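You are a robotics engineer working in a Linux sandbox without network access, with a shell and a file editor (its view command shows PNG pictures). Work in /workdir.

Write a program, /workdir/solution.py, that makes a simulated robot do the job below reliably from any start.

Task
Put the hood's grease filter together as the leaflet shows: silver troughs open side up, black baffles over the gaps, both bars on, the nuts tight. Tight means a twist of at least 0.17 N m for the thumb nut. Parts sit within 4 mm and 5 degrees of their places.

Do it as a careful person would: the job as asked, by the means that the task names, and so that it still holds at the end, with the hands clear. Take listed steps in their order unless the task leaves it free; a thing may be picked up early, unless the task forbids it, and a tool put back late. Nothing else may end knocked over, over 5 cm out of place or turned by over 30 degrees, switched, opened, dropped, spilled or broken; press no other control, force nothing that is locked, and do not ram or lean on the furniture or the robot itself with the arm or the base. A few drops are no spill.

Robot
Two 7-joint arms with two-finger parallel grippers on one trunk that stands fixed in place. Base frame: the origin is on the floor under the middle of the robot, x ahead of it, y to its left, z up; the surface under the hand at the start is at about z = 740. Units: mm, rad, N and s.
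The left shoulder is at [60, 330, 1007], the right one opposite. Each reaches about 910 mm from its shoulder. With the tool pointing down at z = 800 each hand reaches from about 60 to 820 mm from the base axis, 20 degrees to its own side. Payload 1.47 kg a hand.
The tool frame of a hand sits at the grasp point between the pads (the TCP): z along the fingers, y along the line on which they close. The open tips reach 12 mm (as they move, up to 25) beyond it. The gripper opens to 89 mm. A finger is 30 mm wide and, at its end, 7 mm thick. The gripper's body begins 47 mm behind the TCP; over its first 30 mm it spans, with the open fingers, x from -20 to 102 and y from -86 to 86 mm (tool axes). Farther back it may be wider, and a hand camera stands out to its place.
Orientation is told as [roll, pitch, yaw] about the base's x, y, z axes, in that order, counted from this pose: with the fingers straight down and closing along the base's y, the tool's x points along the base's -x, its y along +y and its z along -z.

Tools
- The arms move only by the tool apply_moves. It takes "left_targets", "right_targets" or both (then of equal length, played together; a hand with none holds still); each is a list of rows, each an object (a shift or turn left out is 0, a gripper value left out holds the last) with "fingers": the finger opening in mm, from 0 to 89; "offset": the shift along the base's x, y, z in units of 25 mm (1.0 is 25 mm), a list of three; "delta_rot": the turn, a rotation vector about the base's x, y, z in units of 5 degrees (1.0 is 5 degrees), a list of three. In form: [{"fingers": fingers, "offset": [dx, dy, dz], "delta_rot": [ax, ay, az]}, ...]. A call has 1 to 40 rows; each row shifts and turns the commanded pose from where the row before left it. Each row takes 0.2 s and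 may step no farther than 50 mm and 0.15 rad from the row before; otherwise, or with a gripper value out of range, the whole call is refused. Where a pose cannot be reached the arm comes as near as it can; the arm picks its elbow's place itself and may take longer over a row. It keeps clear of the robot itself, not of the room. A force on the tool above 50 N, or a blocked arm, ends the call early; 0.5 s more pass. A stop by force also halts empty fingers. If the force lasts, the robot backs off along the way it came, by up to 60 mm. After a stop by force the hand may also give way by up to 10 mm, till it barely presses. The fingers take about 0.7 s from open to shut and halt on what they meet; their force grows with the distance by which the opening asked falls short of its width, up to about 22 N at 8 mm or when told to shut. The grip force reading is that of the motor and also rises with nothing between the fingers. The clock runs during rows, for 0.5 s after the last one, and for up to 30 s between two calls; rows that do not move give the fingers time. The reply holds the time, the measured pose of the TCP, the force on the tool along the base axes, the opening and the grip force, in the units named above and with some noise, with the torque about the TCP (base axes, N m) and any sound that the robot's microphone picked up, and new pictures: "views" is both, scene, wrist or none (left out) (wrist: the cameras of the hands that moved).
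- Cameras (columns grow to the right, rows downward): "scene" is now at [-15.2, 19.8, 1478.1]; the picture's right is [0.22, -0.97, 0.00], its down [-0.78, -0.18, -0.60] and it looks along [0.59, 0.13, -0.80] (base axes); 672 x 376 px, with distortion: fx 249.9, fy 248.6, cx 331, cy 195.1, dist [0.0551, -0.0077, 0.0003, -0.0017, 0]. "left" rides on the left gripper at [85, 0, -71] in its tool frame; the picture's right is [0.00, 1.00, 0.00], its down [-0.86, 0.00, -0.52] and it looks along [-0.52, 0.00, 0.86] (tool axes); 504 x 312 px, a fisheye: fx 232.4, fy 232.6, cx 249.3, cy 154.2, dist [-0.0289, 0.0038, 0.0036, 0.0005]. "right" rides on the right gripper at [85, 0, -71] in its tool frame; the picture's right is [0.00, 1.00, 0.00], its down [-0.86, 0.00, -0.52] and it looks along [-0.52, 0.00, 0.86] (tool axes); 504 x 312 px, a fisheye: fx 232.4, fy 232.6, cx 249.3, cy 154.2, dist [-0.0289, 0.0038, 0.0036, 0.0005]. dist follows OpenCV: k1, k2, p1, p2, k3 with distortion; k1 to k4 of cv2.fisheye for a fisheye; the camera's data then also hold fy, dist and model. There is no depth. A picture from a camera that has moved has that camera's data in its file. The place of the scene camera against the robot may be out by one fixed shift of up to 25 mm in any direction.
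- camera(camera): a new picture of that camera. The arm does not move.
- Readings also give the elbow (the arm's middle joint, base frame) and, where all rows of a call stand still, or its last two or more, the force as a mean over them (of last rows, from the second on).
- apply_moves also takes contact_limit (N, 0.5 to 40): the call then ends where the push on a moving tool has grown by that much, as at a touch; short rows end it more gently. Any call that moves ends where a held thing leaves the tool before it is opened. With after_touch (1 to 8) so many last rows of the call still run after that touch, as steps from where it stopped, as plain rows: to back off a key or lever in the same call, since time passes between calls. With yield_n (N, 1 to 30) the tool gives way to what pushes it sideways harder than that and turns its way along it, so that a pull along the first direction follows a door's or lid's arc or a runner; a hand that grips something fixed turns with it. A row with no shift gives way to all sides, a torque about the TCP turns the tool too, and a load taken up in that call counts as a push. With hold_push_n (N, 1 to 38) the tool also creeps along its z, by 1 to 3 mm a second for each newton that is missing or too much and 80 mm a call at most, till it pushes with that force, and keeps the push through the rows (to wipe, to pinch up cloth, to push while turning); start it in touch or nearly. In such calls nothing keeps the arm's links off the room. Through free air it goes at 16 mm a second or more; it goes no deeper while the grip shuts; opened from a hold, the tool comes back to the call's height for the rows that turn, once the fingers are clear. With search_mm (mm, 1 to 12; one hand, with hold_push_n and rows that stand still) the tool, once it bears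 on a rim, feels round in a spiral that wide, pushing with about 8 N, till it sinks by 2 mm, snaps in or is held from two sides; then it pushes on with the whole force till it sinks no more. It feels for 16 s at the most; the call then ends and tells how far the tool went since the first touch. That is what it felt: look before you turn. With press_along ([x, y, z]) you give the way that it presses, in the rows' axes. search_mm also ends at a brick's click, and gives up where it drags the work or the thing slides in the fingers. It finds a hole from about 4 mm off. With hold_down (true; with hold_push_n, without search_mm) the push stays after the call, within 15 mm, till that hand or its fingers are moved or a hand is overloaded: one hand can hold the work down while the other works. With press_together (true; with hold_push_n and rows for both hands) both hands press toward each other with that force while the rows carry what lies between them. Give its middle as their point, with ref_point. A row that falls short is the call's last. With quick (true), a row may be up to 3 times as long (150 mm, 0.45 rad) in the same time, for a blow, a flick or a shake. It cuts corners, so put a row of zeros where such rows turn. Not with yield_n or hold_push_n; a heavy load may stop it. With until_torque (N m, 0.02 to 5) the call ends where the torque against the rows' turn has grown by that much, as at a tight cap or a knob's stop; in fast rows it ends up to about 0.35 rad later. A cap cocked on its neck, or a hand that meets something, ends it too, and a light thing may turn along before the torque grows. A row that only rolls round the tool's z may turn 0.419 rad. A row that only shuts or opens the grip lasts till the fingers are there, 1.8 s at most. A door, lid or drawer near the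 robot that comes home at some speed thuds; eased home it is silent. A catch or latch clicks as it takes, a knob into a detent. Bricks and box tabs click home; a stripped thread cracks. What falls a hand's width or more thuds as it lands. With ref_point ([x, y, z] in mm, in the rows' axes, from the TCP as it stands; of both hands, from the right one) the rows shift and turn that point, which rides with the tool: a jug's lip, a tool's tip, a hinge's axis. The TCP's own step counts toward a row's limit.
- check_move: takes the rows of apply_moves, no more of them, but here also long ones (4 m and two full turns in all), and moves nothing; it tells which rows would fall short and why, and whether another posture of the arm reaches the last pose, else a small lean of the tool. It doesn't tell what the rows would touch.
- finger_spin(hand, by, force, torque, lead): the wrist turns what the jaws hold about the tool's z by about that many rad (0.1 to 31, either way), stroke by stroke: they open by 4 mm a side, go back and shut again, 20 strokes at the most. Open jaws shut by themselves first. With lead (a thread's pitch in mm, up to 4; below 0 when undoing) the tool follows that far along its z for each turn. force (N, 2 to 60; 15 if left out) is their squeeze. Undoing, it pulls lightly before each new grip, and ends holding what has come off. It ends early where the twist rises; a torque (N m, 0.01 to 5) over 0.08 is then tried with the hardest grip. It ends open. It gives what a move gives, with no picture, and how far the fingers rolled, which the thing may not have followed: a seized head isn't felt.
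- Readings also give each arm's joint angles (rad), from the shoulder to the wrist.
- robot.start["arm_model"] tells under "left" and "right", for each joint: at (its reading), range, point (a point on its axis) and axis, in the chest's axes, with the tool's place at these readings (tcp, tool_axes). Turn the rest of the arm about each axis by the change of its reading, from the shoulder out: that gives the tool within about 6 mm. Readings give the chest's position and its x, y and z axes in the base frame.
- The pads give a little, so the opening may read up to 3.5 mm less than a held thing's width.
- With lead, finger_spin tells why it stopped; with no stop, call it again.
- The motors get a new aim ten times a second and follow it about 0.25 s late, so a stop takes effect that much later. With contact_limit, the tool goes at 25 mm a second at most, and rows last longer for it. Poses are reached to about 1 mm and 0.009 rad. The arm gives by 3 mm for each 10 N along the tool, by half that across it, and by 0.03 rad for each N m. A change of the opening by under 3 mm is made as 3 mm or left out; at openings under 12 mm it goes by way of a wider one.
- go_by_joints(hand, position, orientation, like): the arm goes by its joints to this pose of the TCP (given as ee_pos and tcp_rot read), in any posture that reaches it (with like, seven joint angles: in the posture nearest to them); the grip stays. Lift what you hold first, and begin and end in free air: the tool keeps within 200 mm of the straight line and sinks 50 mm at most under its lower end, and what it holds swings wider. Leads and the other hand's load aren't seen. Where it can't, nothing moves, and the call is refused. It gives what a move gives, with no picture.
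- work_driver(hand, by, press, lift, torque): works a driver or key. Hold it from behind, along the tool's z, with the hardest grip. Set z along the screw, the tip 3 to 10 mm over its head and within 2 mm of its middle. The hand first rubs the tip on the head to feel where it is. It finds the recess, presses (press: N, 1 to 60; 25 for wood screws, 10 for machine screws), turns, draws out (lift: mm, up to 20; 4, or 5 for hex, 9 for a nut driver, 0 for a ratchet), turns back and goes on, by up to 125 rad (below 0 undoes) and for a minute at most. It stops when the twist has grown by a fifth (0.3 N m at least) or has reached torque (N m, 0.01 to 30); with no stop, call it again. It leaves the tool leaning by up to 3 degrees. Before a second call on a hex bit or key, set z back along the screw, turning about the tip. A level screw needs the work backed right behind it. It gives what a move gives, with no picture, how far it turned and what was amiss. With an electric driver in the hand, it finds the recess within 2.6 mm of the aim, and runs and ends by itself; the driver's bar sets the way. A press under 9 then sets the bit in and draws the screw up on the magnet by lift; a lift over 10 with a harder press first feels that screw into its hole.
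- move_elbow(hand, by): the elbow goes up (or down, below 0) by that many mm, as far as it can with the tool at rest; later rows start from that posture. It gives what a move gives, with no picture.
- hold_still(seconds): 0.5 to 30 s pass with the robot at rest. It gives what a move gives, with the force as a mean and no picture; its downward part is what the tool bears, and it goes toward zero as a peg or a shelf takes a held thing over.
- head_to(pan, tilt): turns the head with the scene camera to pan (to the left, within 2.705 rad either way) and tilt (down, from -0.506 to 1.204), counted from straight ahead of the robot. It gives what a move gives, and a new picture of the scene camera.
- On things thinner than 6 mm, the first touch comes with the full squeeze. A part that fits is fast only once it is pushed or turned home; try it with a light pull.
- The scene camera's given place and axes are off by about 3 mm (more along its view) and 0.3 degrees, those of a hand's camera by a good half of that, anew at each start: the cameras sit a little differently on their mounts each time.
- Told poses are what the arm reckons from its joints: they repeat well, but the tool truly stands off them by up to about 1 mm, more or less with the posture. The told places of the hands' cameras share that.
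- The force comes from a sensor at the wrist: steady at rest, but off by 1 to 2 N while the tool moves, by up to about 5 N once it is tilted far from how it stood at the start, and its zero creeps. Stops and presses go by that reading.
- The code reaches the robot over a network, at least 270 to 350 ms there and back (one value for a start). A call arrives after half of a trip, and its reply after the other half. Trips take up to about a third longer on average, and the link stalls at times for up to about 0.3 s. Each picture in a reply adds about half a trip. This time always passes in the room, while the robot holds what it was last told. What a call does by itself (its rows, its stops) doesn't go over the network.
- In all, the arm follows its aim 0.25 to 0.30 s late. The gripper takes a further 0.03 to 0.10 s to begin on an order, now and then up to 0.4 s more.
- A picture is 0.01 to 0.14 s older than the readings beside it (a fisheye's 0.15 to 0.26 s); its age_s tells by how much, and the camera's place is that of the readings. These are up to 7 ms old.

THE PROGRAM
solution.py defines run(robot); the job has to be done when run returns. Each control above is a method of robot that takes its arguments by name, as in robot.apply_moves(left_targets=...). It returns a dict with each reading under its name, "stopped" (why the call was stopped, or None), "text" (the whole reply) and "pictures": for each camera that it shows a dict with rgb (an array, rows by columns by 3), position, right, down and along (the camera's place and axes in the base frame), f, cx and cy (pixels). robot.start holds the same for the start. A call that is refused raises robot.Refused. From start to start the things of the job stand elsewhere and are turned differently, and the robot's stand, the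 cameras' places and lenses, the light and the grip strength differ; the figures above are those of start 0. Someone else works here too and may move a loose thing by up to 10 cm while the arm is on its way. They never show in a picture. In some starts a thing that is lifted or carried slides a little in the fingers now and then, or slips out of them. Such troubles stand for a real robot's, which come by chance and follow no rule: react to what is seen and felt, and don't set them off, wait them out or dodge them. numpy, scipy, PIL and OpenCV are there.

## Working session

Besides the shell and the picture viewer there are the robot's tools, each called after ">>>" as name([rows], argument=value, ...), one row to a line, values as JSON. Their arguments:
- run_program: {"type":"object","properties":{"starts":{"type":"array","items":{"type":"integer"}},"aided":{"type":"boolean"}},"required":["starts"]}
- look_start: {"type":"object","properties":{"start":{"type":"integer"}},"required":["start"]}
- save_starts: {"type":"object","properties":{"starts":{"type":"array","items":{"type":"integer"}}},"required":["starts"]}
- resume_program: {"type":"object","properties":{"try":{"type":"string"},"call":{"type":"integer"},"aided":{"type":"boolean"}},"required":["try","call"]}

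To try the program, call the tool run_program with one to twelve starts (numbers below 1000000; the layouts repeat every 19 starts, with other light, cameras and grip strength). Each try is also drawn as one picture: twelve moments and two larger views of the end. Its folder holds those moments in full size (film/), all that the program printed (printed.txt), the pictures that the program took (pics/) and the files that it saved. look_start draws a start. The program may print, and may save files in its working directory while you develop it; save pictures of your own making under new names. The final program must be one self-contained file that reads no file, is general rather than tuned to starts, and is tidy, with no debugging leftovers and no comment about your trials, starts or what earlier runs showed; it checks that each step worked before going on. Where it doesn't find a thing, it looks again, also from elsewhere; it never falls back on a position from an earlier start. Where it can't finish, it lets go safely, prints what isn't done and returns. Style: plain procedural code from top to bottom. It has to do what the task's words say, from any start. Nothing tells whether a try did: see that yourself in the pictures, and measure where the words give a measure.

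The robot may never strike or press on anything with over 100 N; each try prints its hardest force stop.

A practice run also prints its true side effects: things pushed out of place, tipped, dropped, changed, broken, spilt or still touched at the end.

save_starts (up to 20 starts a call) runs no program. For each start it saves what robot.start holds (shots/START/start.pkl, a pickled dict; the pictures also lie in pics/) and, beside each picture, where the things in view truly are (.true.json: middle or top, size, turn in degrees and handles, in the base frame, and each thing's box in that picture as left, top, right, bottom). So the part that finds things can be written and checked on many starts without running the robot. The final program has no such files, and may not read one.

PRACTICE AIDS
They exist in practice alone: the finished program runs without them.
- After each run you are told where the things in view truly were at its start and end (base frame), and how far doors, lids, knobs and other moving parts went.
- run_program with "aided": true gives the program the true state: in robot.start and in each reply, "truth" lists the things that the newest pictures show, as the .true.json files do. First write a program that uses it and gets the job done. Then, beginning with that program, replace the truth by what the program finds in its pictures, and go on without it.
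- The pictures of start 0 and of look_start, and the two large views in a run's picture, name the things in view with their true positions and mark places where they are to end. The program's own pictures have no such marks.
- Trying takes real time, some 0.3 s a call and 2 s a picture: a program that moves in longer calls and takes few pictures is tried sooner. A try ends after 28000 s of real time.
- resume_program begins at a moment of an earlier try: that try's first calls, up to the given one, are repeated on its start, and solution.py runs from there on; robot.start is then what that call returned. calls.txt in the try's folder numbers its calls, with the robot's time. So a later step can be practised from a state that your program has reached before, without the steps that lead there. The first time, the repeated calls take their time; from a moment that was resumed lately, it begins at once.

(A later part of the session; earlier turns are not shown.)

```bash
cd /workdir && ls && wc -l src/* && cat build.sh && cat src/10_base.py src/20_models.py
```

```text
__pycache__
aid.py
an10.py
an11.py
an12.py
an13.py
an14.py
an15.py
an4.py
an8.py
an9.py
build.sh
calib_dims.py
cam.py
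crop.py
dbg.py
dev.py
ds.py
ed.py
exp1.py
exp10.py
exp2.py
exp3.py
exp4.py
exp5.py
exp6.py
exp7.py
exp8.py
exp9.py
lib0.py
list_truth.py
mont.py
pics
rep.py
runs
shots
solution.py
src
start0
sv.py
t1.py
t2.py
t3.py
t4.py
t5.py
t6.py
t7.py
t8.py
t9.py
tapstat.py
tmp
up.py
   79 src/10_base.py
  160 src/20_models.py
   66 src/30_pictures.py
  116 src/40_fit.py
  186 src/50_search.py
  181 src/60_arm.py
  194 src/70_know.py
  202 src/80_grip.py
  281 src/90_job.py
 1465 total
#!/bin/bash
cd /workdir; cat src/*.py "$@" > solution.py; python3 -m py_compile solution.py
"""Assemble the grease filter: five troughs, four baffles, two clamp bars, four thumb nuts.

Lengths are in mm and poses are 4x4 matrices in the base frame. A part's own frame has its
origin in the middle of its underside, x along its length and z up.
"""
from itertools import islice
from types import SimpleNamespace

import cv2
import numpy as np
from scipy import fft
from scipy.spatial.transform import Rotation

TABLE = 740.0
BOARD = 8.0
EASY_REACH, FULL_REACH = 630, 641
SIDE = {"left": 1, "right": -1}
OTHER = {"left": "right", "right": "left"}
UP = np.array([0.0, 0.0, 1.0])
FINGERS_DOWN = np.diag([-1.0, 1.0, -1.0, 1.0])
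SIGNS = ((1, 1), (1, -1), (-1, 1), (-1, -1))


class Setback(Exception):
    """A step went wrong."""


# ---------------------------------------------------------------- poses

def shift(x=0.0, y=0.0, z=0.0):
    pose = np.eye(4)
    pose[:3, 3] = x, y, z
    return pose


def turn(x=0.0, y=0.0, z=0.0):
    """The turn by a rotation vector given in degrees."""
    pose = np.eye(4)
    pose[:3, :3] = Rotation.from_rotvec([x, y, z], degrees=True).as_matrix()
    return pose


def nudge(six):
    return shift(*six[:3]) @ turn(*six[3:])


def inverse(pose):
    return np.linalg.inv(pose)


def carry(pose, points):
    return np.asarray(points, float) @ pose[:3, :3].T + pose[:3, 3]


def turn_of(pose):
    return Rotation.from_matrix(pose[:3, :3]).as_rotvec(degrees=True)


def yaw_of(pose):
    return np.degrees(np.arctan2(pose[1, 0], pose[0, 0]))


def tilt_of(pose):
    return np.degrees(np.arccos(np.clip(pose[2, 2], -1, 1)))


def level(pose, z=TABLE):
    return shift(pose[0, 3], pose[1, 3], z) @ turn(z=yaw_of(pose))


def unit(vectors):
    return vectors / (np.linalg.norm(vectors, axis=-1, keepdims=True) + 1e-12)


def apart(a, b):
    """The level distance between two poses."""
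    return float(np.linalg.norm(a[:2, 3] - b[:2, 3]))


# ---------------------------------------------------------------- shapes of the parts

def line(start, end, spacing=5.0):
    """Points on a straight edge, each with its direction."""
    start, end = np.array(start, float), np.array(end, float)
    length = np.linalg.norm(end - start)
    count = max(2, round(length / spacing))
    along = 0.5 + ((np.arange(count) + 0.5) / count - 0.5) * (1 - 1 / length)
    return np.hstack([start + along[:, None] * (end - start), np.tile((end - start) / length, (count, 1))])


def ring(x, y, z, radius, count):
    angle = (np.arange(count) + 0.25) * 2 * np.pi / count
    c, s, zero = np.cos(angle), np.sin(angle), np.zeros(count)
    return np.stack([x + radius * c, y + radius * s, z + zero, -s, c, zero], 1)


def shape(size, edges, boxes):
    """A part that is symmetric in x and y, from the edges and solid boxes of one quarter."""
    edges, boxes = np.vstack(edges), np.array(boxes, float)
    mirrored = [np.sort(boxes * (a, b, 1), axis=1) for a, b in SIGNS]
    for k, (a, b) in enumerate(SIGNS):
        for axis, sign in enumerate((a, b)):
            middle = boxes[:, 0, axis] == 0
            mirrored[k][middle, :, axis] = boxes[middle, 1, axis][:, None] * (-1, 1)
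    return SimpleNamespace(size=np.array(size, float), boxes=np.unique(np.vstack(mirrored), axis=0),
                           edges=np.vstack([edges * (a, b, 1, a, b, 1) for a, b in SIGNS]))


def frame_shape():
    rim, block, ledge, tooth = 23, 24, 3.9, 22
    edges = [line((0, y, z), (112, y, z), 7) for y, z in ((100, rim), (96, rim), (96, ledge), (72, ledge), (100, 0))]
    edges += [line((x, 0, z), (x, 70, z), 7) for x, z in ((135, rim), (130.3, rim), (130.3, 0), (135, 0))]
    edges += [line((112, y, block), (135, y, block)) for y in (70, 100)]
    edges += [line((x, 70, z), (x, 97, z)) for x, z in ((112, block), (135, block), (112, ledge))]
    edges += [line((x, y, ledge), (x, y, block), 7) for x, y in ((112, 70), (135, 100))]
    boxes = [((0, 96, 0), (135, 100, rim)), ((130.3, 0, 0), (135, 100, rim)),
             ((112, 70, 0), (135, 100, block)), ((0, 72, 0), (135, 100, ledge)), ((121, 82.5, 0), (126, 87.5, 38))]
    for x in (24, 72):
        for half, z in ((6.1, tooth), (8, ledge)):
            edges += [line((x + s * half, 77.1, z), (x + s * half, 95.5, z)) for s in (1, -1)]
            edges += [line((x - half, 77.1, z), (x + half, 77.1, z))]
        boxes += [((x - 6.1, 77.1, 0), (x + 6.1, 95.5, tooth)), ((x - 8, 77.1, 0), (x + 8, 95.5, 14))]
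    return shape((270, 200, 24), edges, boxes)


def trough_shape():
    edges = [line((0, y, z), (95, y, z), spacing) for y, z, spacing in ((14.5, 15.6, 6), (15.2, 0.9, 6), (12.6, 1.6, 9))]
    edges += [line((95, y, 1), (95, y, 15.6), 4) for y in (13, 15)] + [line((95, 0, 2.1), (95, 13, 2.1), 1.6)]
    return shape((190, 30, 16), edges, [((0, 13, 0), (95, 15, 15.5)), ((0, 0, 0), (95, 15, 1.5))])


def baffle_shape():
    edges = [line((0, y, z), (95, y, z), 6) for y, z in ((15.2, -0.3), (15.1, 13.8))]
    edges += [line((95, 15, 1), (95, 15, 13.7), 4), line((95, 0, 13.7), (95, 15, 13.7), 2)]
    return shape((190, 30, 14), edges, [((0, 13, 0), (95, 15, 13.7)), ((0, 0, 12), (95, 15, 13.7))])


def bar_shape():
    edges = [line((0, 11.1, 5), (131, 11.1, 5), 6), line((134, 0, 5), (134, 9, 5), 2.5), ring(123.5, 0, 5, 3.15, 5),
             line((0, 11.1, 0), (131, 11.1, 0), 12), line((0, 5.4, 20.6), (28, 5.4, 20.6), 6),
             line((0, 5.8, 5), (28, 5.8, 5), 6), line((29.7, 0, 5), (29.7, 4.5, 5), 2),
             line((29.2, 0, 20.6), (29.2, 4.5, 20.6), 2), line((29.3, 5.3, 6), (29.3, 5.3, 19), 4)]
    return shape((268, 22, 22), edges, [((0, 0, 0), (134, 11.1, 5)), ((0, 0, 0), (29.2, 5.3, 20.6))])


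SHAPES = {"frame": frame_shape(), "trough": trough_shape(), "baffle": baffle_shape(),
          "bar": bar_shape(), "nut": shape((25, 25, 15), [ring(0, 0, 15, 12.5, 4)],
                                            [((0, 0, 0), (x, y, 15)) for x, y in ((12.4, 5), (9.5, 9.5), (5, 12.4))])}
NUT_MIDDLE = 9.4
BODY = np.vstack([np.mgrid[-20:102:5j, -86:86:7j, -90:-47:2j].reshape(3, -1).T,
                  ring(0, 0, -170, 70, 12)[:, :3], ring(0, 0, -247, 80, 12)[:, :3]])
PLACES = {"trough": [shift(x, 0, 4) @ turn(z=90) for x in (-96, -48, 0, 48, 96)],
          "baffle": [shift(x, 0, 10) @ turn(z=90) for x in (-72, -24, 24, 72)],
          "bar": [shift(0, y, 24) for y in (-85, 85)],
          "nut": [shift(123.5 * a, 85 * b, 29) for a, b in SIGNS]}


def thing(kind, pose, score=1.0, boxes=None):
    """Something on the table, with the boxes that it fills in its own frame."""
    return SimpleNamespace(kind=kind, pose=pose, score=score, flat=False,
                           boxes=SHAPES[kind].boxes if boxes is None else np.array(boxes))


def blocked(points, eye, boxes):
    """Which points are hidden from the eye by one of the boxes."""
    way = eye - points
    way = np.where(np.abs(way) < 1e-9, 1e-9, way)[:, None]
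    a, b = (boxes[:, 0] + 0.05 - points[:, None]) / way, (boxes[:, 1] - 0.05 - points[:, None]) / way
    enter, leave = np.minimum(a, b).max(2), np.maximum(a, b).min(2)
    return ((enter < leave) & (leave > 0) & (enter < 1)).any(1)


def nut_edges(eye):
    """The outline of a nut and the mouth of its hole, as they show from the eye."""
    bearing = np.arctan2(eye[1], eye[0])
    edges = [ring(0, 0, 15 if eye[2] > 7 else 0, 2.9, 10)] if abs(eye[2] - 7) > 0.2 * np.linalg.norm(eye) else []
    for radius, low, high, count in ((12.4, 5, 13.8, 28), (7.2, 0, 5, 12)):
        for z, facing in ((low, eye[2] < low), (high, eye[2] > high)):
            rim = ring(0, 0, z, radius, count)
            edges.append(rim[facing | (rim[:, :2] @ eye[:2] > radius ** 2)])
        spread = np.arccos(min(1.0, radius / (np.hypot(*eye[:2]) + 1e-9)))
        for angle in (bearing + spread, bearing - spread) if spread > 0.8 else ():
            x, y = radius * np.cos(angle), radius * np.sin(angle)
            edges.append(line((x, y, low), (x, y, high), 2))
    edges = np.vstack(edges)
    steps = edges[:, None, :3] + unit(eye - edges[:, :3])[:, None] * np.arange(1, 30, 1.5)[:, None]
    inside = (np.hypot(steps[..., 0], steps[..., 1]) < 12.1) & (np.abs(steps[..., 2] - NUT_MIDDLE) < 4.3)
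    return edges[~inside.any(1)]


def edges_from(kind, eye):
    if kind == "nut":
        return nut_edges(eye)
    model = SHAPES[kind]
    return model.edges[~blocked(model.edges[:, :3], eye, model.boxes)]


def fingertip(opening):
    """How far the fingertips reach beyond the tool's grasp point."""
    return float(np.interp(opening, (0, 10, 20, 30, 38, 45, 60, 75, 89),
                           (24.4, 25, 25.4, 25.2, 24.6, 23.6, 21.1, 17.4, 12.4)))


def finger_hulls(opening):
    """Corner points, in the tool's frame, of the convex pieces of both fingers."""
    y, z = opening / 2, fingertip(opening)
    pieces = ((15, ((y, z), (y + 7, z), (y, z - 12), (y + 9, z - 12))),
              (15, ((y, z - 12), (y + 12.5, z - 12), (y, z - 52), (y + 14, z - 52))),
              (12, ((y + 2, z - 48), (y + 17, z - 44), (y + 41, z - 72), (y + 2, z - 72))))
    return [np.array([(x, side * v, w) for x in (-half, half) for v, w in outline])
            for side in (1, -1) for half, outline in pieces]


def gripper_points(opening):
    """Points on the fingers, the body and the wrist, in the tool's frame."""
    y, z = opening / 2, fingertip(opening)
    outline = [(y + out, z - back) for back in (0, 4) for out in (0, 3.5, 7)]
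    outline += [(y + out, z - back) for back in (8, 12, 16, 21, 27, 35, 44) for out in (0, 6.5, 13)]
    outline += [(y + 17, z - 44), (y + 30, z - 60)]
    fingers = [(x, side * v, w) for x in np.linspace(-15, 15, 7) for v, w in outline for side in (1, -1)]
    return np.vstack([fingers, BODY])


def spine(kind, pose, short=0.0):
    """Points along the middle of a part, up to so far short of its ends."""
    half = 0.0 if kind == "nut" else SHAPES[kind].size[0] / 2 - short
    return carry(pose, [(x, 0, 10) for x in np.linspace(-half, half, 25)])


def clearance(points, things, least=20.0):
    """The least distance from the points to any of the things, counted up to the given one."""
    for other in things:
        local = carry(inverse(other.pose), points)
        local = local[((local > other.boxes.min((0, 1)) - least) & (local < other.boxes.max((0, 1)) + least)).all(1), None]
        outside = np.maximum(np.maximum(other.boxes[:, 0] - local, local - other.boxes[:, 1]), 0)
        least = np.linalg.norm(outside, axis=2).min(initial=least)
    return least
```

```bash
cd /workdir && cat src/90_job.py
```

```text
# ---------------------------------------------------------------- fitting the parts

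def place_for(hand, frame, kind, number):
    """The pose of a place in the frame, turned to suit the wrist."""
    place = frame @ PLACES[kind][number]
    return shift(*place[:3, 3]) @ turn(z=90 * SIDE[hand]) if kind == "nut" else facing(hand, place)


def effort(hand, frame, kind, number):
    return stretch(hand, place_for(hand, frame, kind, number) @ inverse(usual_hold(kind)))


def places_served(job, hand, kind):
    """The empty places that this hand reaches, those hardest for the other hand first."""
    numbers = [number for number in empty_places(job, kind) if effort(hand, job.frame.pose, kind, number) <= EASY_REACH]
    return sorted(numbers, key=lambda number: -effort(OTHER[hand], job.frame.pose, kind, number))


def refit_hold(job, views):
    """Measure how the part sits in the fingers, and return it as it hangs in the last view."""
    held = job.held
    riding = [SimpleNamespace(**{**vars(view), "camera": inverse(view.tool) @ view.camera}) for view in views]
    if held.kind == "nut":
        hold, score = fit("nut", held.hold, riding, (1.5, 0.15, 0.5, 0.2, 0.5, 0))
    else:
        hold, score = locate(held.kind, held.hold, riding, (3, 0.15, 1.5, 0.15, 0.4, 0.1), (), 12)
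    dbg('   hold', show(hold @ FINGERS_DOWN), '%.2f' % score)  #DBG
    if not holding(job) or score < 0.5 or abs(hold[0, 3] - HANDLING[held.kind].along) > (2.5 if held.kind == "nut" else 20):
        raise Setback(f"the {held.kind} has shifted in the fingers")
    held.hold = hold
    return [thing(held.kind, view.tool @ hold) for view in views]


def height_over(job, place):
    return (tool_pose(job, job.hand) @ job.held.hold - place)[2, 3]


def lay_in(job, hand, number):
    """Lower the held trough, baffle or bar into its place."""
    held, how = job.held, HANDLING[job.held.kind]
    for along, yaw in ((0, 0), (0, 0), (0, 0.4), (0, -0.4), (1.5, 0), (-1.5, 0)):
        hover = shift(z=how.hover) @ place_for(hand, job.frame.pose, held.kind, number) @ inverse(held.hold)
        inward = np.sign((inverse(hover) @ job.frame.pose)[1, 3])
        travel(job, hand, hover @ (shift(30, 45 * inward, -45) if held.kind == "bar" else shift(15, 0, -20)))
        view = look(job, hand)
        frame = refit_frame(job, [view], 1.5, refit_hold(job, [view]))
        place = place_for(hand, frame, held.kind, number)
        aim(job, hand, held.hold, shift(z=how.hover) @ place @ shift(along) @ turn(z=yaw))
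        feel(job, hand, -(how.hover + 4) * UP, 3, step=3)
        dbg('   laid %.1f' % height_over(job, place), info(job, hand)[:90])  #DBG
        for _ in range(2):
            if holding(job) and 3.5 <= height_over(job, place) < how.hover:
                stir(job, hand)
                dbg('   stir %.1f' % height_over(job, place), info(job, hand)[:90])  #DBG
        if holding(job) and height_over(job, place) < 3.5:
            release(job, how.width + 6)
            job.filled.append((held.kind, number))
            check_seat(job, held.kind, number, look_from(job, hand, [hover @ shift(10, 20 * inward, -45)], place, 89))
            return
    raise Setback(f"the {held.kind} does not go into its place")


def find_thread(job, hand, number):
    """Tap the held nut on its stud at point after point, working toward where it dips, until it sinks on."""
    held = job.held
    place = place_for(hand, job.frame.pose, "nut", number)
    views = look_from(job, hand, [place @ turn(z=SIDE[hand] * yaw) @ shift(z=35) @ inverse(held.hold) for yaw in (150, -30)], place)
    frame = refit_frame(job, views, 1.5, refit_hold(job, views)[:1])
    hover = shift(z=HANDLING["nut"].hover) @ place_for(hand, frame, "nut", number)
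    points = [np.array([0.8 * (a + b / 2), 0.7 * b]) for a in range(-3, 4) for b in range(-3, 4) if abs(a + b) < 4]
    point, stud_top, pull, weight = np.array([3.0, 0]), None, np.zeros(2), 0.2
    while points:
        aim(job, hand, held.hold, hover @ shift(*point))
        touched = feel(job, hand, -10 * UP, 2, step=1.5)
        height = (tool_pose(job, hand) @ held.hold)[2, 3]
        dbg('   tap', np.round(point, 1), '%.1f' % height, touched, job.reading[hand + '_wrist_force'])  #DBG
        if not (touched and holding(job)):
            break
        stud_top = max(stud_top or height, height)
        if stud_top - height > 2.3:
            return
        lift(job, hand, hover[2, 3] - height)
        hint = max(0.0, stud_top - height - 0.4)
        pull, weight = pull + 1.5 * hint * point, weight + hint
        point = points.pop(np.argmin(np.linalg.norm(points - pull / weight, axis=1)))
    raise Setback("the nut does not find its stud")


def tighten(job, hand, number):
    """Spin the nut that is between the fingers down its stud until it is tight."""
    job.held, tight = None, False
    for torque in (0.25, 0.25, 0.25, 0.25, 0.21):
        job.reading = job.robot.finger_spin(hand=hand, by=31, force=15, torque=torque, lead=1.0)
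        dbg('   spin', info(job, hand))  #DBG
        tight = "torque asked for" in (job.reading["stopped"] or "")
        if tight:
            break
    rise(job, hand)
    unwind(job, hand)
    if not tight:
        raise Setback("the nut does not get tight")
    job.filled.append(("nut", number))
    place = place_for(hand, job.frame.pose, "nut", number)
    views = look_from(job, hand, [place @ turn(z=SIDE[hand] * yaw) @ shift(z=75) @ FINGERS_DOWN for yaw in (90, -30)], place, 89)
    refit_frame(job, views, 3)
    check_seat(job, "nut", number, views)


def deliver(job, hand):
    """Fit the held part, or set it down for a better grip or for the other hand."""
    held = job.held
    numbers = places_served(job, hand, held.kind)
    if not (numbers and held.grip.exact):
        set_down(job, hand if numbers else OTHER[hand])
        return
    held.hold = shift(*held.hold[:3, 3]) @ FINGERS_DOWN
    if held.kind == "nut":
        find_thread(job, hand, numbers[0])
        tighten(job, hand, numbers[0])
    else:
        lay_in(job, hand, numbers[0])


def hand_for(job, part):
    """The hand that can both take the part and fit it, or else the one nearest to it."""
    return min(SIDE, key=lambda hand: apart(shoulder(hand), part.pose) - 60 * (hand == job.hand) * (apart(shoulder(hand), part.pose) < 640)
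               - 1000 * (apart(shoulder(hand), part.pose) < 690 and bool(places_served(job, hand, part.kind))))


def found_in_place(job, hand, part):
    """If the part already lies in a place or is on a stud, finish it there and tell so."""
    for number in places_served(job, hand, part.kind):
        place = place_for(hand, job.frame.pose, part.kind, number)
        above = (part.pose - place)[2, 3]
        if part.kind == "nut" and apart(part.pose, place) < 4 and above < 8:
            approach(job, hand, part, shift(z=max(above, 0)) @ place @ inverse(usual_hold("nut")), 38)
            forget(job, part)
            tighten(job, hand, number)
            return True
        if apart(part.pose, place) < 3.5 and above < 2.5 and abs(part.pose[:3, 0] @ place[:3, 0]) > 0.9995:
            forget(job, part)
            job.filled.append((part.kind, number))
            return True
    return False


def handle_one(job, kind):
    """Fit one part of this kind, or move one to where it can be gripped for fitting."""
    parts = sorted((part for part in job.loose if part.kind == kind),
                   key=lambda part: apart(shoulder(hand_for(job, part)), part.pose) + 300 * doubts_about(job, part)
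                   + 1000 * (not places_served(job, hand_for(job, part), kind)))
    if not parts:
        raise Setback(f"no loose {kind} is in sight")
    for part in parts:
        hand = hand_for(job, part)
        examine(job, hand, part)
        if found_in_place(job, hand, part):
            return
        grip = plan_grip(job, hand, part)
        if grip:
            take(job, hand, part, grip)
            deliver(job, hand)
            return
        if kind in ("trough", "baffle") and apart(shoulder(hand), part.pose) > 700 and rake(job, hand, part):
            return
    crowding = [other for other in job.loose if other.kind != kind and any(overlap(part, other, 25) for part in parts)]
    if not crowding:
        raise Setback(f"no {kind} can be gripped where it lies")
    move_aside(job, crowding[0])


def move_aside(job, part, keep_free=()):
    hand = min(SIDE, key=lambda hand: apart(shoulder(hand), part.pose))
    examine(job, hand, part)
    grip = plan_grip(job, hand, part)
    if not grip:
        raise Setback(f"a {part.kind} is in the way and cannot be gripped")
    take(job, hand, part, grip)
    set_down(job, hand, keep_free)


# ---------------------------------------------------------------- the frame

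def all_in_reach(job, frame, spare=0.0):
    return all(min(effort(hand, frame, kind, number) for hand in SIDE) <= EASY_REACH - spare
               for kind in PLACES for number in empty_places(job, kind))


def slide_frame(job, way):
    """Slide the frame over the table by its near side: drawn in a firm grip, but pushed in a loose one so that it cannot dig in."""
    look_at_frame(job, 3)
    hand, start = job.hand, job.frame.pose
    grip = plan_grip(job, hand, job.frame)
    if not grip:
        raise Setback("the frame cannot be gripped")
    close_on(job, hand, job.frame, grip)
    if way[0] > 0:
        set_fingers(job, hand, grip.width + 4)
    before = tool_pose(job, hand)
    feel(job, hand, way, 15)
    dbg('   slid', way, info(job, hand))  #DBG
    gone = (tool_pose(job, hand) - before)[:3, 3] * (1, 1, 0)
    job.frame.pose = shift(*gone) @ start
    release(job, grip.wide)
    look_at_frame(job, 5)


def bring_frame_near(job):
    """Draw the frame toward the robot if some of its places are out of reach."""
    if all_in_reach(job, job.frame.pose):
        return
    edges = SHAPES["frame"].edges
    outline = carry(job.frame.pose, edges[edges[:, 2] == 0, :3] + 5 * UP)
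    options = []
    for angle in np.radians((0, 3, -3, 6, -6, 10, -10, 16, -16, 25, -25)):
        heading = np.array([-np.cos(angle), np.sin(angle), 0])
        distance = next((d for d in range(10, 220, 5) if all_in_reach(job, shift(*d * heading) @ job.frame.pose, 8)), None)
        if distance:
            swept = np.vstack([outline + d * heading for d in np.linspace(4, distance, 12)])
            in_way = [part for part in job.loose if clearance(swept, [part]) < min(3.0, 0.7 * clearance(outline, [part]))]
            cost = distance + 100 * len(in_way) - 30 * min(clearance(swept, job.boards), 6)
            options.append((cost, distance * heading, in_way))
    if not options:
        raise Setback("the frame is out of reach")
    _, way, in_way = min(options, key=lambda option: option[0])
    for part in in_way:
        move_aside(job, part, [thing("frame", shift(*share * way) @ job.frame.pose) for share in (0.5, 1)])
    job.home = job.home or job.frame.pose[:3, 3].tolist()
    slide_frame(job, way)
    if not all_in_reach(job, job.frame.pose):
        raise Setback("the frame did not come within reach")


# ---------------------------------------------------------------- the whole job

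def assemble(job):
    """Carry on from wherever the work stands."""
    calibrate_cameras(job)
    for kind, places in PLACES.items():
        for _ in range(4 * len(places)):
            if empty_places(job, kind):
                bring_frame_near(job)
                handle_one(job, kind)
        if empty_places(job, kind):
            raise Setback(f"a {kind} is still missing from the frame")
        if kind not in job.checked:
            views = look_at_frame(job, 2)
            for number in range(len(places)):
                check_seat(job, kind, number, views)
            job.checked.add(kind)
    if job.home:
        way, job.home = job.home - job.frame.pose[:3, 3], None
        slide_frame(job, way)


def run(robot):
    job = SimpleNamespace(robot=robot, reading=robot.start, hand=None, held=None, frame=None, leaflet=None, loose=[], filled=[],
                          doubts=[], calibrated=set(), checked=set(), home=None,
                          mount_error={hand: np.eye(4) for hand in SIDE}, white={hand: 0.0 for hand in SIDE})
    dbg_start(job)  #DBG
    for attempt in range(24):
        try:
            let_go(job)
            if job.frame is None:
                park(job, "left")
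                park(job, "right")
            survey(job, attempt)
            assemble(job)
            break
        except (Setback, robot.Refused) as trouble:
            print(f"Setback: {trouble}")
            dbg_setback(job, attempt)  #DBG
    for _ in range(3):
        try:
            let_go(job)
            if job.hand:
                park(job, job.hand)
        except (Setback, robot.Refused) as trouble:
            print(f"Setback: {trouble}")
    missing = [f"{len(empty_places(job, kind))} x {kind}" for kind in PLACES if empty_places(job, kind)]
    print("Not fitted: " + ", ".join(missing) if missing else "The filter is assembled and its nuts are tight.")
```

```bash
cd /workdir && cat src/80_grip.py
```

```text
# ---------------------------------------------------------------- taking parts and setting them down

# The width between the pads, the height of the pinch on the part, how far the fingertips reach past
# it at best and at least, the pinch's offset along the part, and the height from which it is lowered.
HANDLING = {kind: SimpleNamespace(width=width, height=height, depth=depth, least=least, along=along, hover=hover)
            for kind, (width, height, depth, least, along, hover) in {
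                "trough": (30, 10, 7.5, -1.5, -15, 24), "baffle": (31, 8, 5.5, -1.7, -15, 18),
                "bar": (11.5, 15, 7.5, -1, 0, 19), "nut": (24.8, NUT_MIDDLE, 4.8, 2, 0, 13),
                "frame": (23, 17, 6, 0, 0, 0)}.items()}


def usual_hold(kind):
    """A part's pose in the tool's frame when it is held for fitting."""
    how = HANDLING[kind]
    return shift(how.along, 0, how.height - how.depth + fingertip(how.width)) @ FINGERS_DOWN


def righting_pitch(hold):
    """The pitch at which the tool comes nearest to holding the part upright, and the tilt that is left."""
    needed = np.degrees(np.arctan2(hold[0, 2], -hold[2, 2]))
    pitch = float(np.clip(needed, -25, 55))
    return pitch, abs(needed - pitch)


def pinches(job, part):
    """The ways to pinch a part: the pose between the pads, the width there, and a cost that is 0 for the usual way."""
    how = HANDLING[part.kind]
    if part.kind == "nut":
        middle = shift(*carry(part.pose, (0, 0, NUT_MIDDLE)))
        if tilt_of(part.pose) < 12 or tilt_of(part.pose) > 168:
            yaws = np.arange(0, 360, 15 if part.flat else 60)
        else:
            yaws = np.degrees(np.arctan2(part.pose[1, 2], part.pose[0, 2])) + np.array([0, 180])
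        return [(middle @ turn(z=yaw) @ FINGERS_DOWN @ turn(y=pitch) @ shift(x), how.width, (abs(pitch) + abs(x)) / 25)
                for yaw in yaws for pitch in ([0] if part.flat else range(-25, 56, 10)) for x in (-8, -4, 0, 4, 8)]
    if part.kind == "frame":
        ways = [(shift(132.6 * a, 0, how.height) @ turn(z=90), 4.7) for a in (1, -1)]
        ways += [(shift(24 * a, 88.5 * b, how.height), how.width) for a, b in SIGNS]
        ways += [(place @ shift(z=15), 11.5) for place in PLACES["bar"] if not empty_places(job, "nut")]
        ways = [(part.pose @ local, width) for local, width in ways]
        return [(pose @ turn(z=flip) @ FINGERS_DOWN, width, (pose[0, 3] + 4 * abs(pose[1, 3] - part.pose[1, 3])) / 50)
                for pose, width in ways for flip in (0, 180)]
    walls = [(0, how.width, 0)] + [(14.5 * side, 1, 4) for side in (1, -1) if part.kind == "trough"]
    return [(part.pose @ turn(z=flip) @ shift(along, across, how.height) @ FINGERS_DOWN, width, cost + abs(along - how.along) / 20)
            for flip in (0, 180) for along in ((-12, 0, 12) if part.kind == "bar" else range(-75, 76, 15))
            for across, width, cost in walls]


def grip_at(job, part, pinch, width):
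    """The deepest grip at this pinch that keeps off the ground, with the opening that leaves the most room."""
    how = HANDLING[part.kind]
    askew = abs(pinch[:3, 1] @ part.pose[:3, 2]) * width / 2
    around = everything(job) + [job.leaflet]
    for depth in np.arange(how.depth, how.least + askew, -0.7):
        tool = pinch @ shift(z=depth - fingertip(width))
        options = []
        for gap in (13, 9, 6):
            points = carry(tool, gripper_points(width + gap))
            swept = np.vstack([points, carry(tool, gripper_points(width))])
            if min(swept[:, 2].min() - TABLE, clearance(swept, job.boards)) > 1.3:
                options.append((min(clearance(points, around), 5), width + gap))
        if options and max(options)[0] > 1.5:
            room, wide = max(options)
            return SimpleNamespace(tool=tool, width=width, wide=wide, shallow=how.depth - depth + askew, room=room)
    return None


def plan_grip(job, hand, part):
    """The best grip that the hand can reach. It is exact if the part can be fitted straight from it."""
    grips = []
    for pinch, width, cost in pinches(job, part):
        tool, lean = leaned(job, hand, pinch @ shift(z=-20), pinch[:3, 3])
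        grip = None if tool is None else grip_at(job, part, tool @ shift(z=20), width)
        if grip:
            grip.exact = part.flat and cost == 0 and lean == 0 and grip.shallow < 1.5
            grip.cost = cost + lean / 5 + grip.shallow / 2 - 1.5 * grip.room + wrist_strain(hand, grip.tool) / 25 - 3 * grip.exact
            if part.kind == "nut":
                hold = inverse(grip.tool) @ part.pose
                pitch, tilt = righting_pitch(hold)
                points = np.vstack([carry(hold, (0, 0, NUT_MIDDLE)), gripper_points(width)])
                heights = carry(FINGERS_DOWN @ turn(y=pitch), points)[:, 2]
                grip.cost += tilt / 4 + abs(pitch) / 25 + max(0.0, heights[0] - NUT_MIDDLE - heights[1:].min()) / 2
            grips.append(grip)
    return next((grip for grip in sorted(grips, key=lambda grip: grip.cost)[:25] if in_reach(job, hand, grip.tool)), None)


def approach(job, hand, part, tool, fingers):
    """Check that the part is still there, and come in along the fingers to this pose beside it."""
    before = tool @ shift(z=-32)
    travel(job, hand, tool @ shift(z=-55), fingers)
    view = look(job, hand)
    if part.kind == "nut":
        pose, score = fit("nut", part.pose, [view], (1, 1, 1, 2, 2, 0))
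    else:
        pose, score = locate(part.kind, part.pose, [view], (2, 1.5, 0.5, 0.5, 0.3, 0.7), everything(job, but=part), 48)
    dbg('   near', show(tool @ FINGERS_DOWN), 'seen %.2f %.1f' % (score, apart(pose, part.pose)))  #DBG
    if score < 0.45 or apart(pose, part.pose) > 5:
        raise Setback(f"the {part.kind} is no longer where it was")
    tips = shift(z=20)
    aim(job, hand, tips, before @ tips)
    feel(job, hand, (tool - before)[:3, 3], 4)
    if np.linalg.norm((tool_pose(job, hand) - tool)[:3, 3]) > 3.5:
        job.doubts.append(part.pose)
        raise Setback(f"the fingers met something on their way to the {part.kind}")


def close_on(job, hand, part, grip):
    dbg('   grip', 'w%.0f/%.0f room %.1f shallow %.1f exact %d cost %.1f' % (grip.width, grip.wide, grip.room, grip.shallow, grip.exact, grip.cost))  #DBG
    approach(job, hand, part, grip.tool, grip.wide)
    set_fingers(job, hand, 0)
    dbg('   shut', info(job, hand))  #DBG
    if not -4 < opening(job, hand) - grip.width < 4 + grip.shallow:
        job.doubts.append(part.pose)
        raise Setback(f"the fingers did not get hold of the {part.kind}")


def take(job, hand, part, grip):
    close_on(job, hand, part, grip)
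    forget(job, part)
    job.held = SimpleNamespace(kind=part.kind, hold=inverse(grip.tool) @ part.pose, grip=grip)
    rise(job, hand)
    if not holding(job):
        raise Setback(f"the {part.kind} slipped out of the fingers")


def rake(job, hand, part):
    """Draw a long part that lies too far off for a grip nearer, with the fingertips behind it; tell whether that worked."""
    away = unit(part.pose[:3, 1] * (1, 1, 0))
    away *= np.sign(away @ (part.pose - shoulder(hand))[:3, 3])
    around = everything(job, but=part) + job.boards
    near_side = spine(part.kind, part.pose) - 15 * away - 6 * UP
    free = next((way for way in range(0, 70, 4) if clearance(near_side - way * away, around) < 3), 90)
    for along in (0, 15, -15, 30, -30) if free > 20 else ():
        behind = carry(part.pose, (along, 0, 5)) + 39 * away
        tool = upright(*behind + fingertip(40) * UP, np.degrees(np.arctan2(-away[1], -away[0])))
        tool = leaned(job, hand, tool, behind)[0]
        if tool is not None:
            tool = shift(z=part.pose[2, 3] + 3 - carry(tool, gripper_points(40))[:, 2].min()) @ tool
            if clearance(carry(tool, gripper_points(40)), around + [part, job.leaflet]) > 2 and in_reach(job, hand, tool):
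                approach(job, hand, part, tool, 40)
                feel(job, hand, (10 - free) * away, 5)
                dbg('   raked', free, info(job, hand))  #DBG
                part.pose = shift(*((tool_pose(job, hand) - tool)[:3, 3] @ away + 5) * away) @ part.pose
                feel(job, hand, 3 * away + 15 * UP, 5)
                return True
    return False


def holding(job):
    return job.held is not None and opening(job, job.hand) > job.held.grip.width - 4.5


def release(job, width):
    job.held = None
    set_fingers(job, job.hand, width)
    rise(job, job.hand)


def free_spots(job, next_hand, keep_free):
    """Poses of the tool at which the held part rests on bare table, the nearest to the frame first."""
    hand, held = job.hand, job.held
    pitch = righting_pitch(held.hold)[0]
    middle = spine(held.kind, held.hold)
    around = everything(job) + job.boards + list(keep_free)
    spots = job.frame.pose[:2, 3] + np.mgrid[-340:-60:20, -400:401:25].reshape(2, -1).T
    for spot in sorted(spots, key=lambda spot: np.linalg.norm((spot - job.frame.pose[:2, 3]) * (3, 1))):
        for yaw in (90, 135, 180, 225, 270, 45) if held.kind == "nut" else (90,):
            tool = upright(0, 0, 0, SIDE[hand] * yaw) @ turn(y=pitch)
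            tool = shift(*spot - carry(tool, middle.mean(0))[:2], TABLE - carry(tool, gripper_points(25))[:, 2].min()) @ tool
            points = carry(tool, middle) * (1, 1, 0) + (TABLE + 5) * UP
            cells = np.clip((points[:, :2] - job.bare.grid[0, 0]) / CELL, 0, np.array(job.bare.mask.shape) - 1).astype(int)
            if (job.bare.mask[tuple(cells.T)].all() and on_table(job, points.mean(0)) and clearance(points, around, 48) >= 48
                    and clearance(carry(tool, gripper_points(50)), around) > 10
                    and 250 < stretch(hand, tool) < EASY_REACH and apart(shoulder(next_hand), shift(*spot)) < 640):
                yield tool


def set_down(job, next_hand, keep_free=()):
    """Put the held part upright on the table within reach of the next hand, or else back where it lay."""
    hand, held = job.hand, job.held
    spots = islice(free_spots(job, next_hand, keep_free), 30)
    tool = next((tool for tool in spots if in_reach(job, hand, tool)), held.grip.tool)
    travel(job, hand, tool)
    touched = feel(job, hand, (tool - tool_pose(job, hand))[:3, 3] - 4 * UP, 3)
    above = (tool_pose(job, hand) - tool)[2, 3]
    dbg('   down', show(tool @ FINGERS_DOWN), 'above %.1f' % above, touched)  #DBG
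    middle = carry(tool @ held.hold, (0, 0, 8))
    if not holding(job) or not touched or above > 18:
        job.bare.mask[np.linalg.norm(job.bare.grid - middle[:2], axis=2) < 60] = False
        raise Setback(f"the {held.kind} could not be set down")
    job.loose.append(thing(held.kind, shift(*middle[:2], TABLE) @ turn(z=yaw_of(tool @ held.hold))))
    release(job, held.grip.width + (24 if held.kind == "nut" else 13))


def let_go(job):
    """Leave the working hand empty and clear of the table."""
    if holding(job):
        set_down(job, job.hand)
    elif job.hand:
        release(job, opening(job, job.hand) + 7)
```

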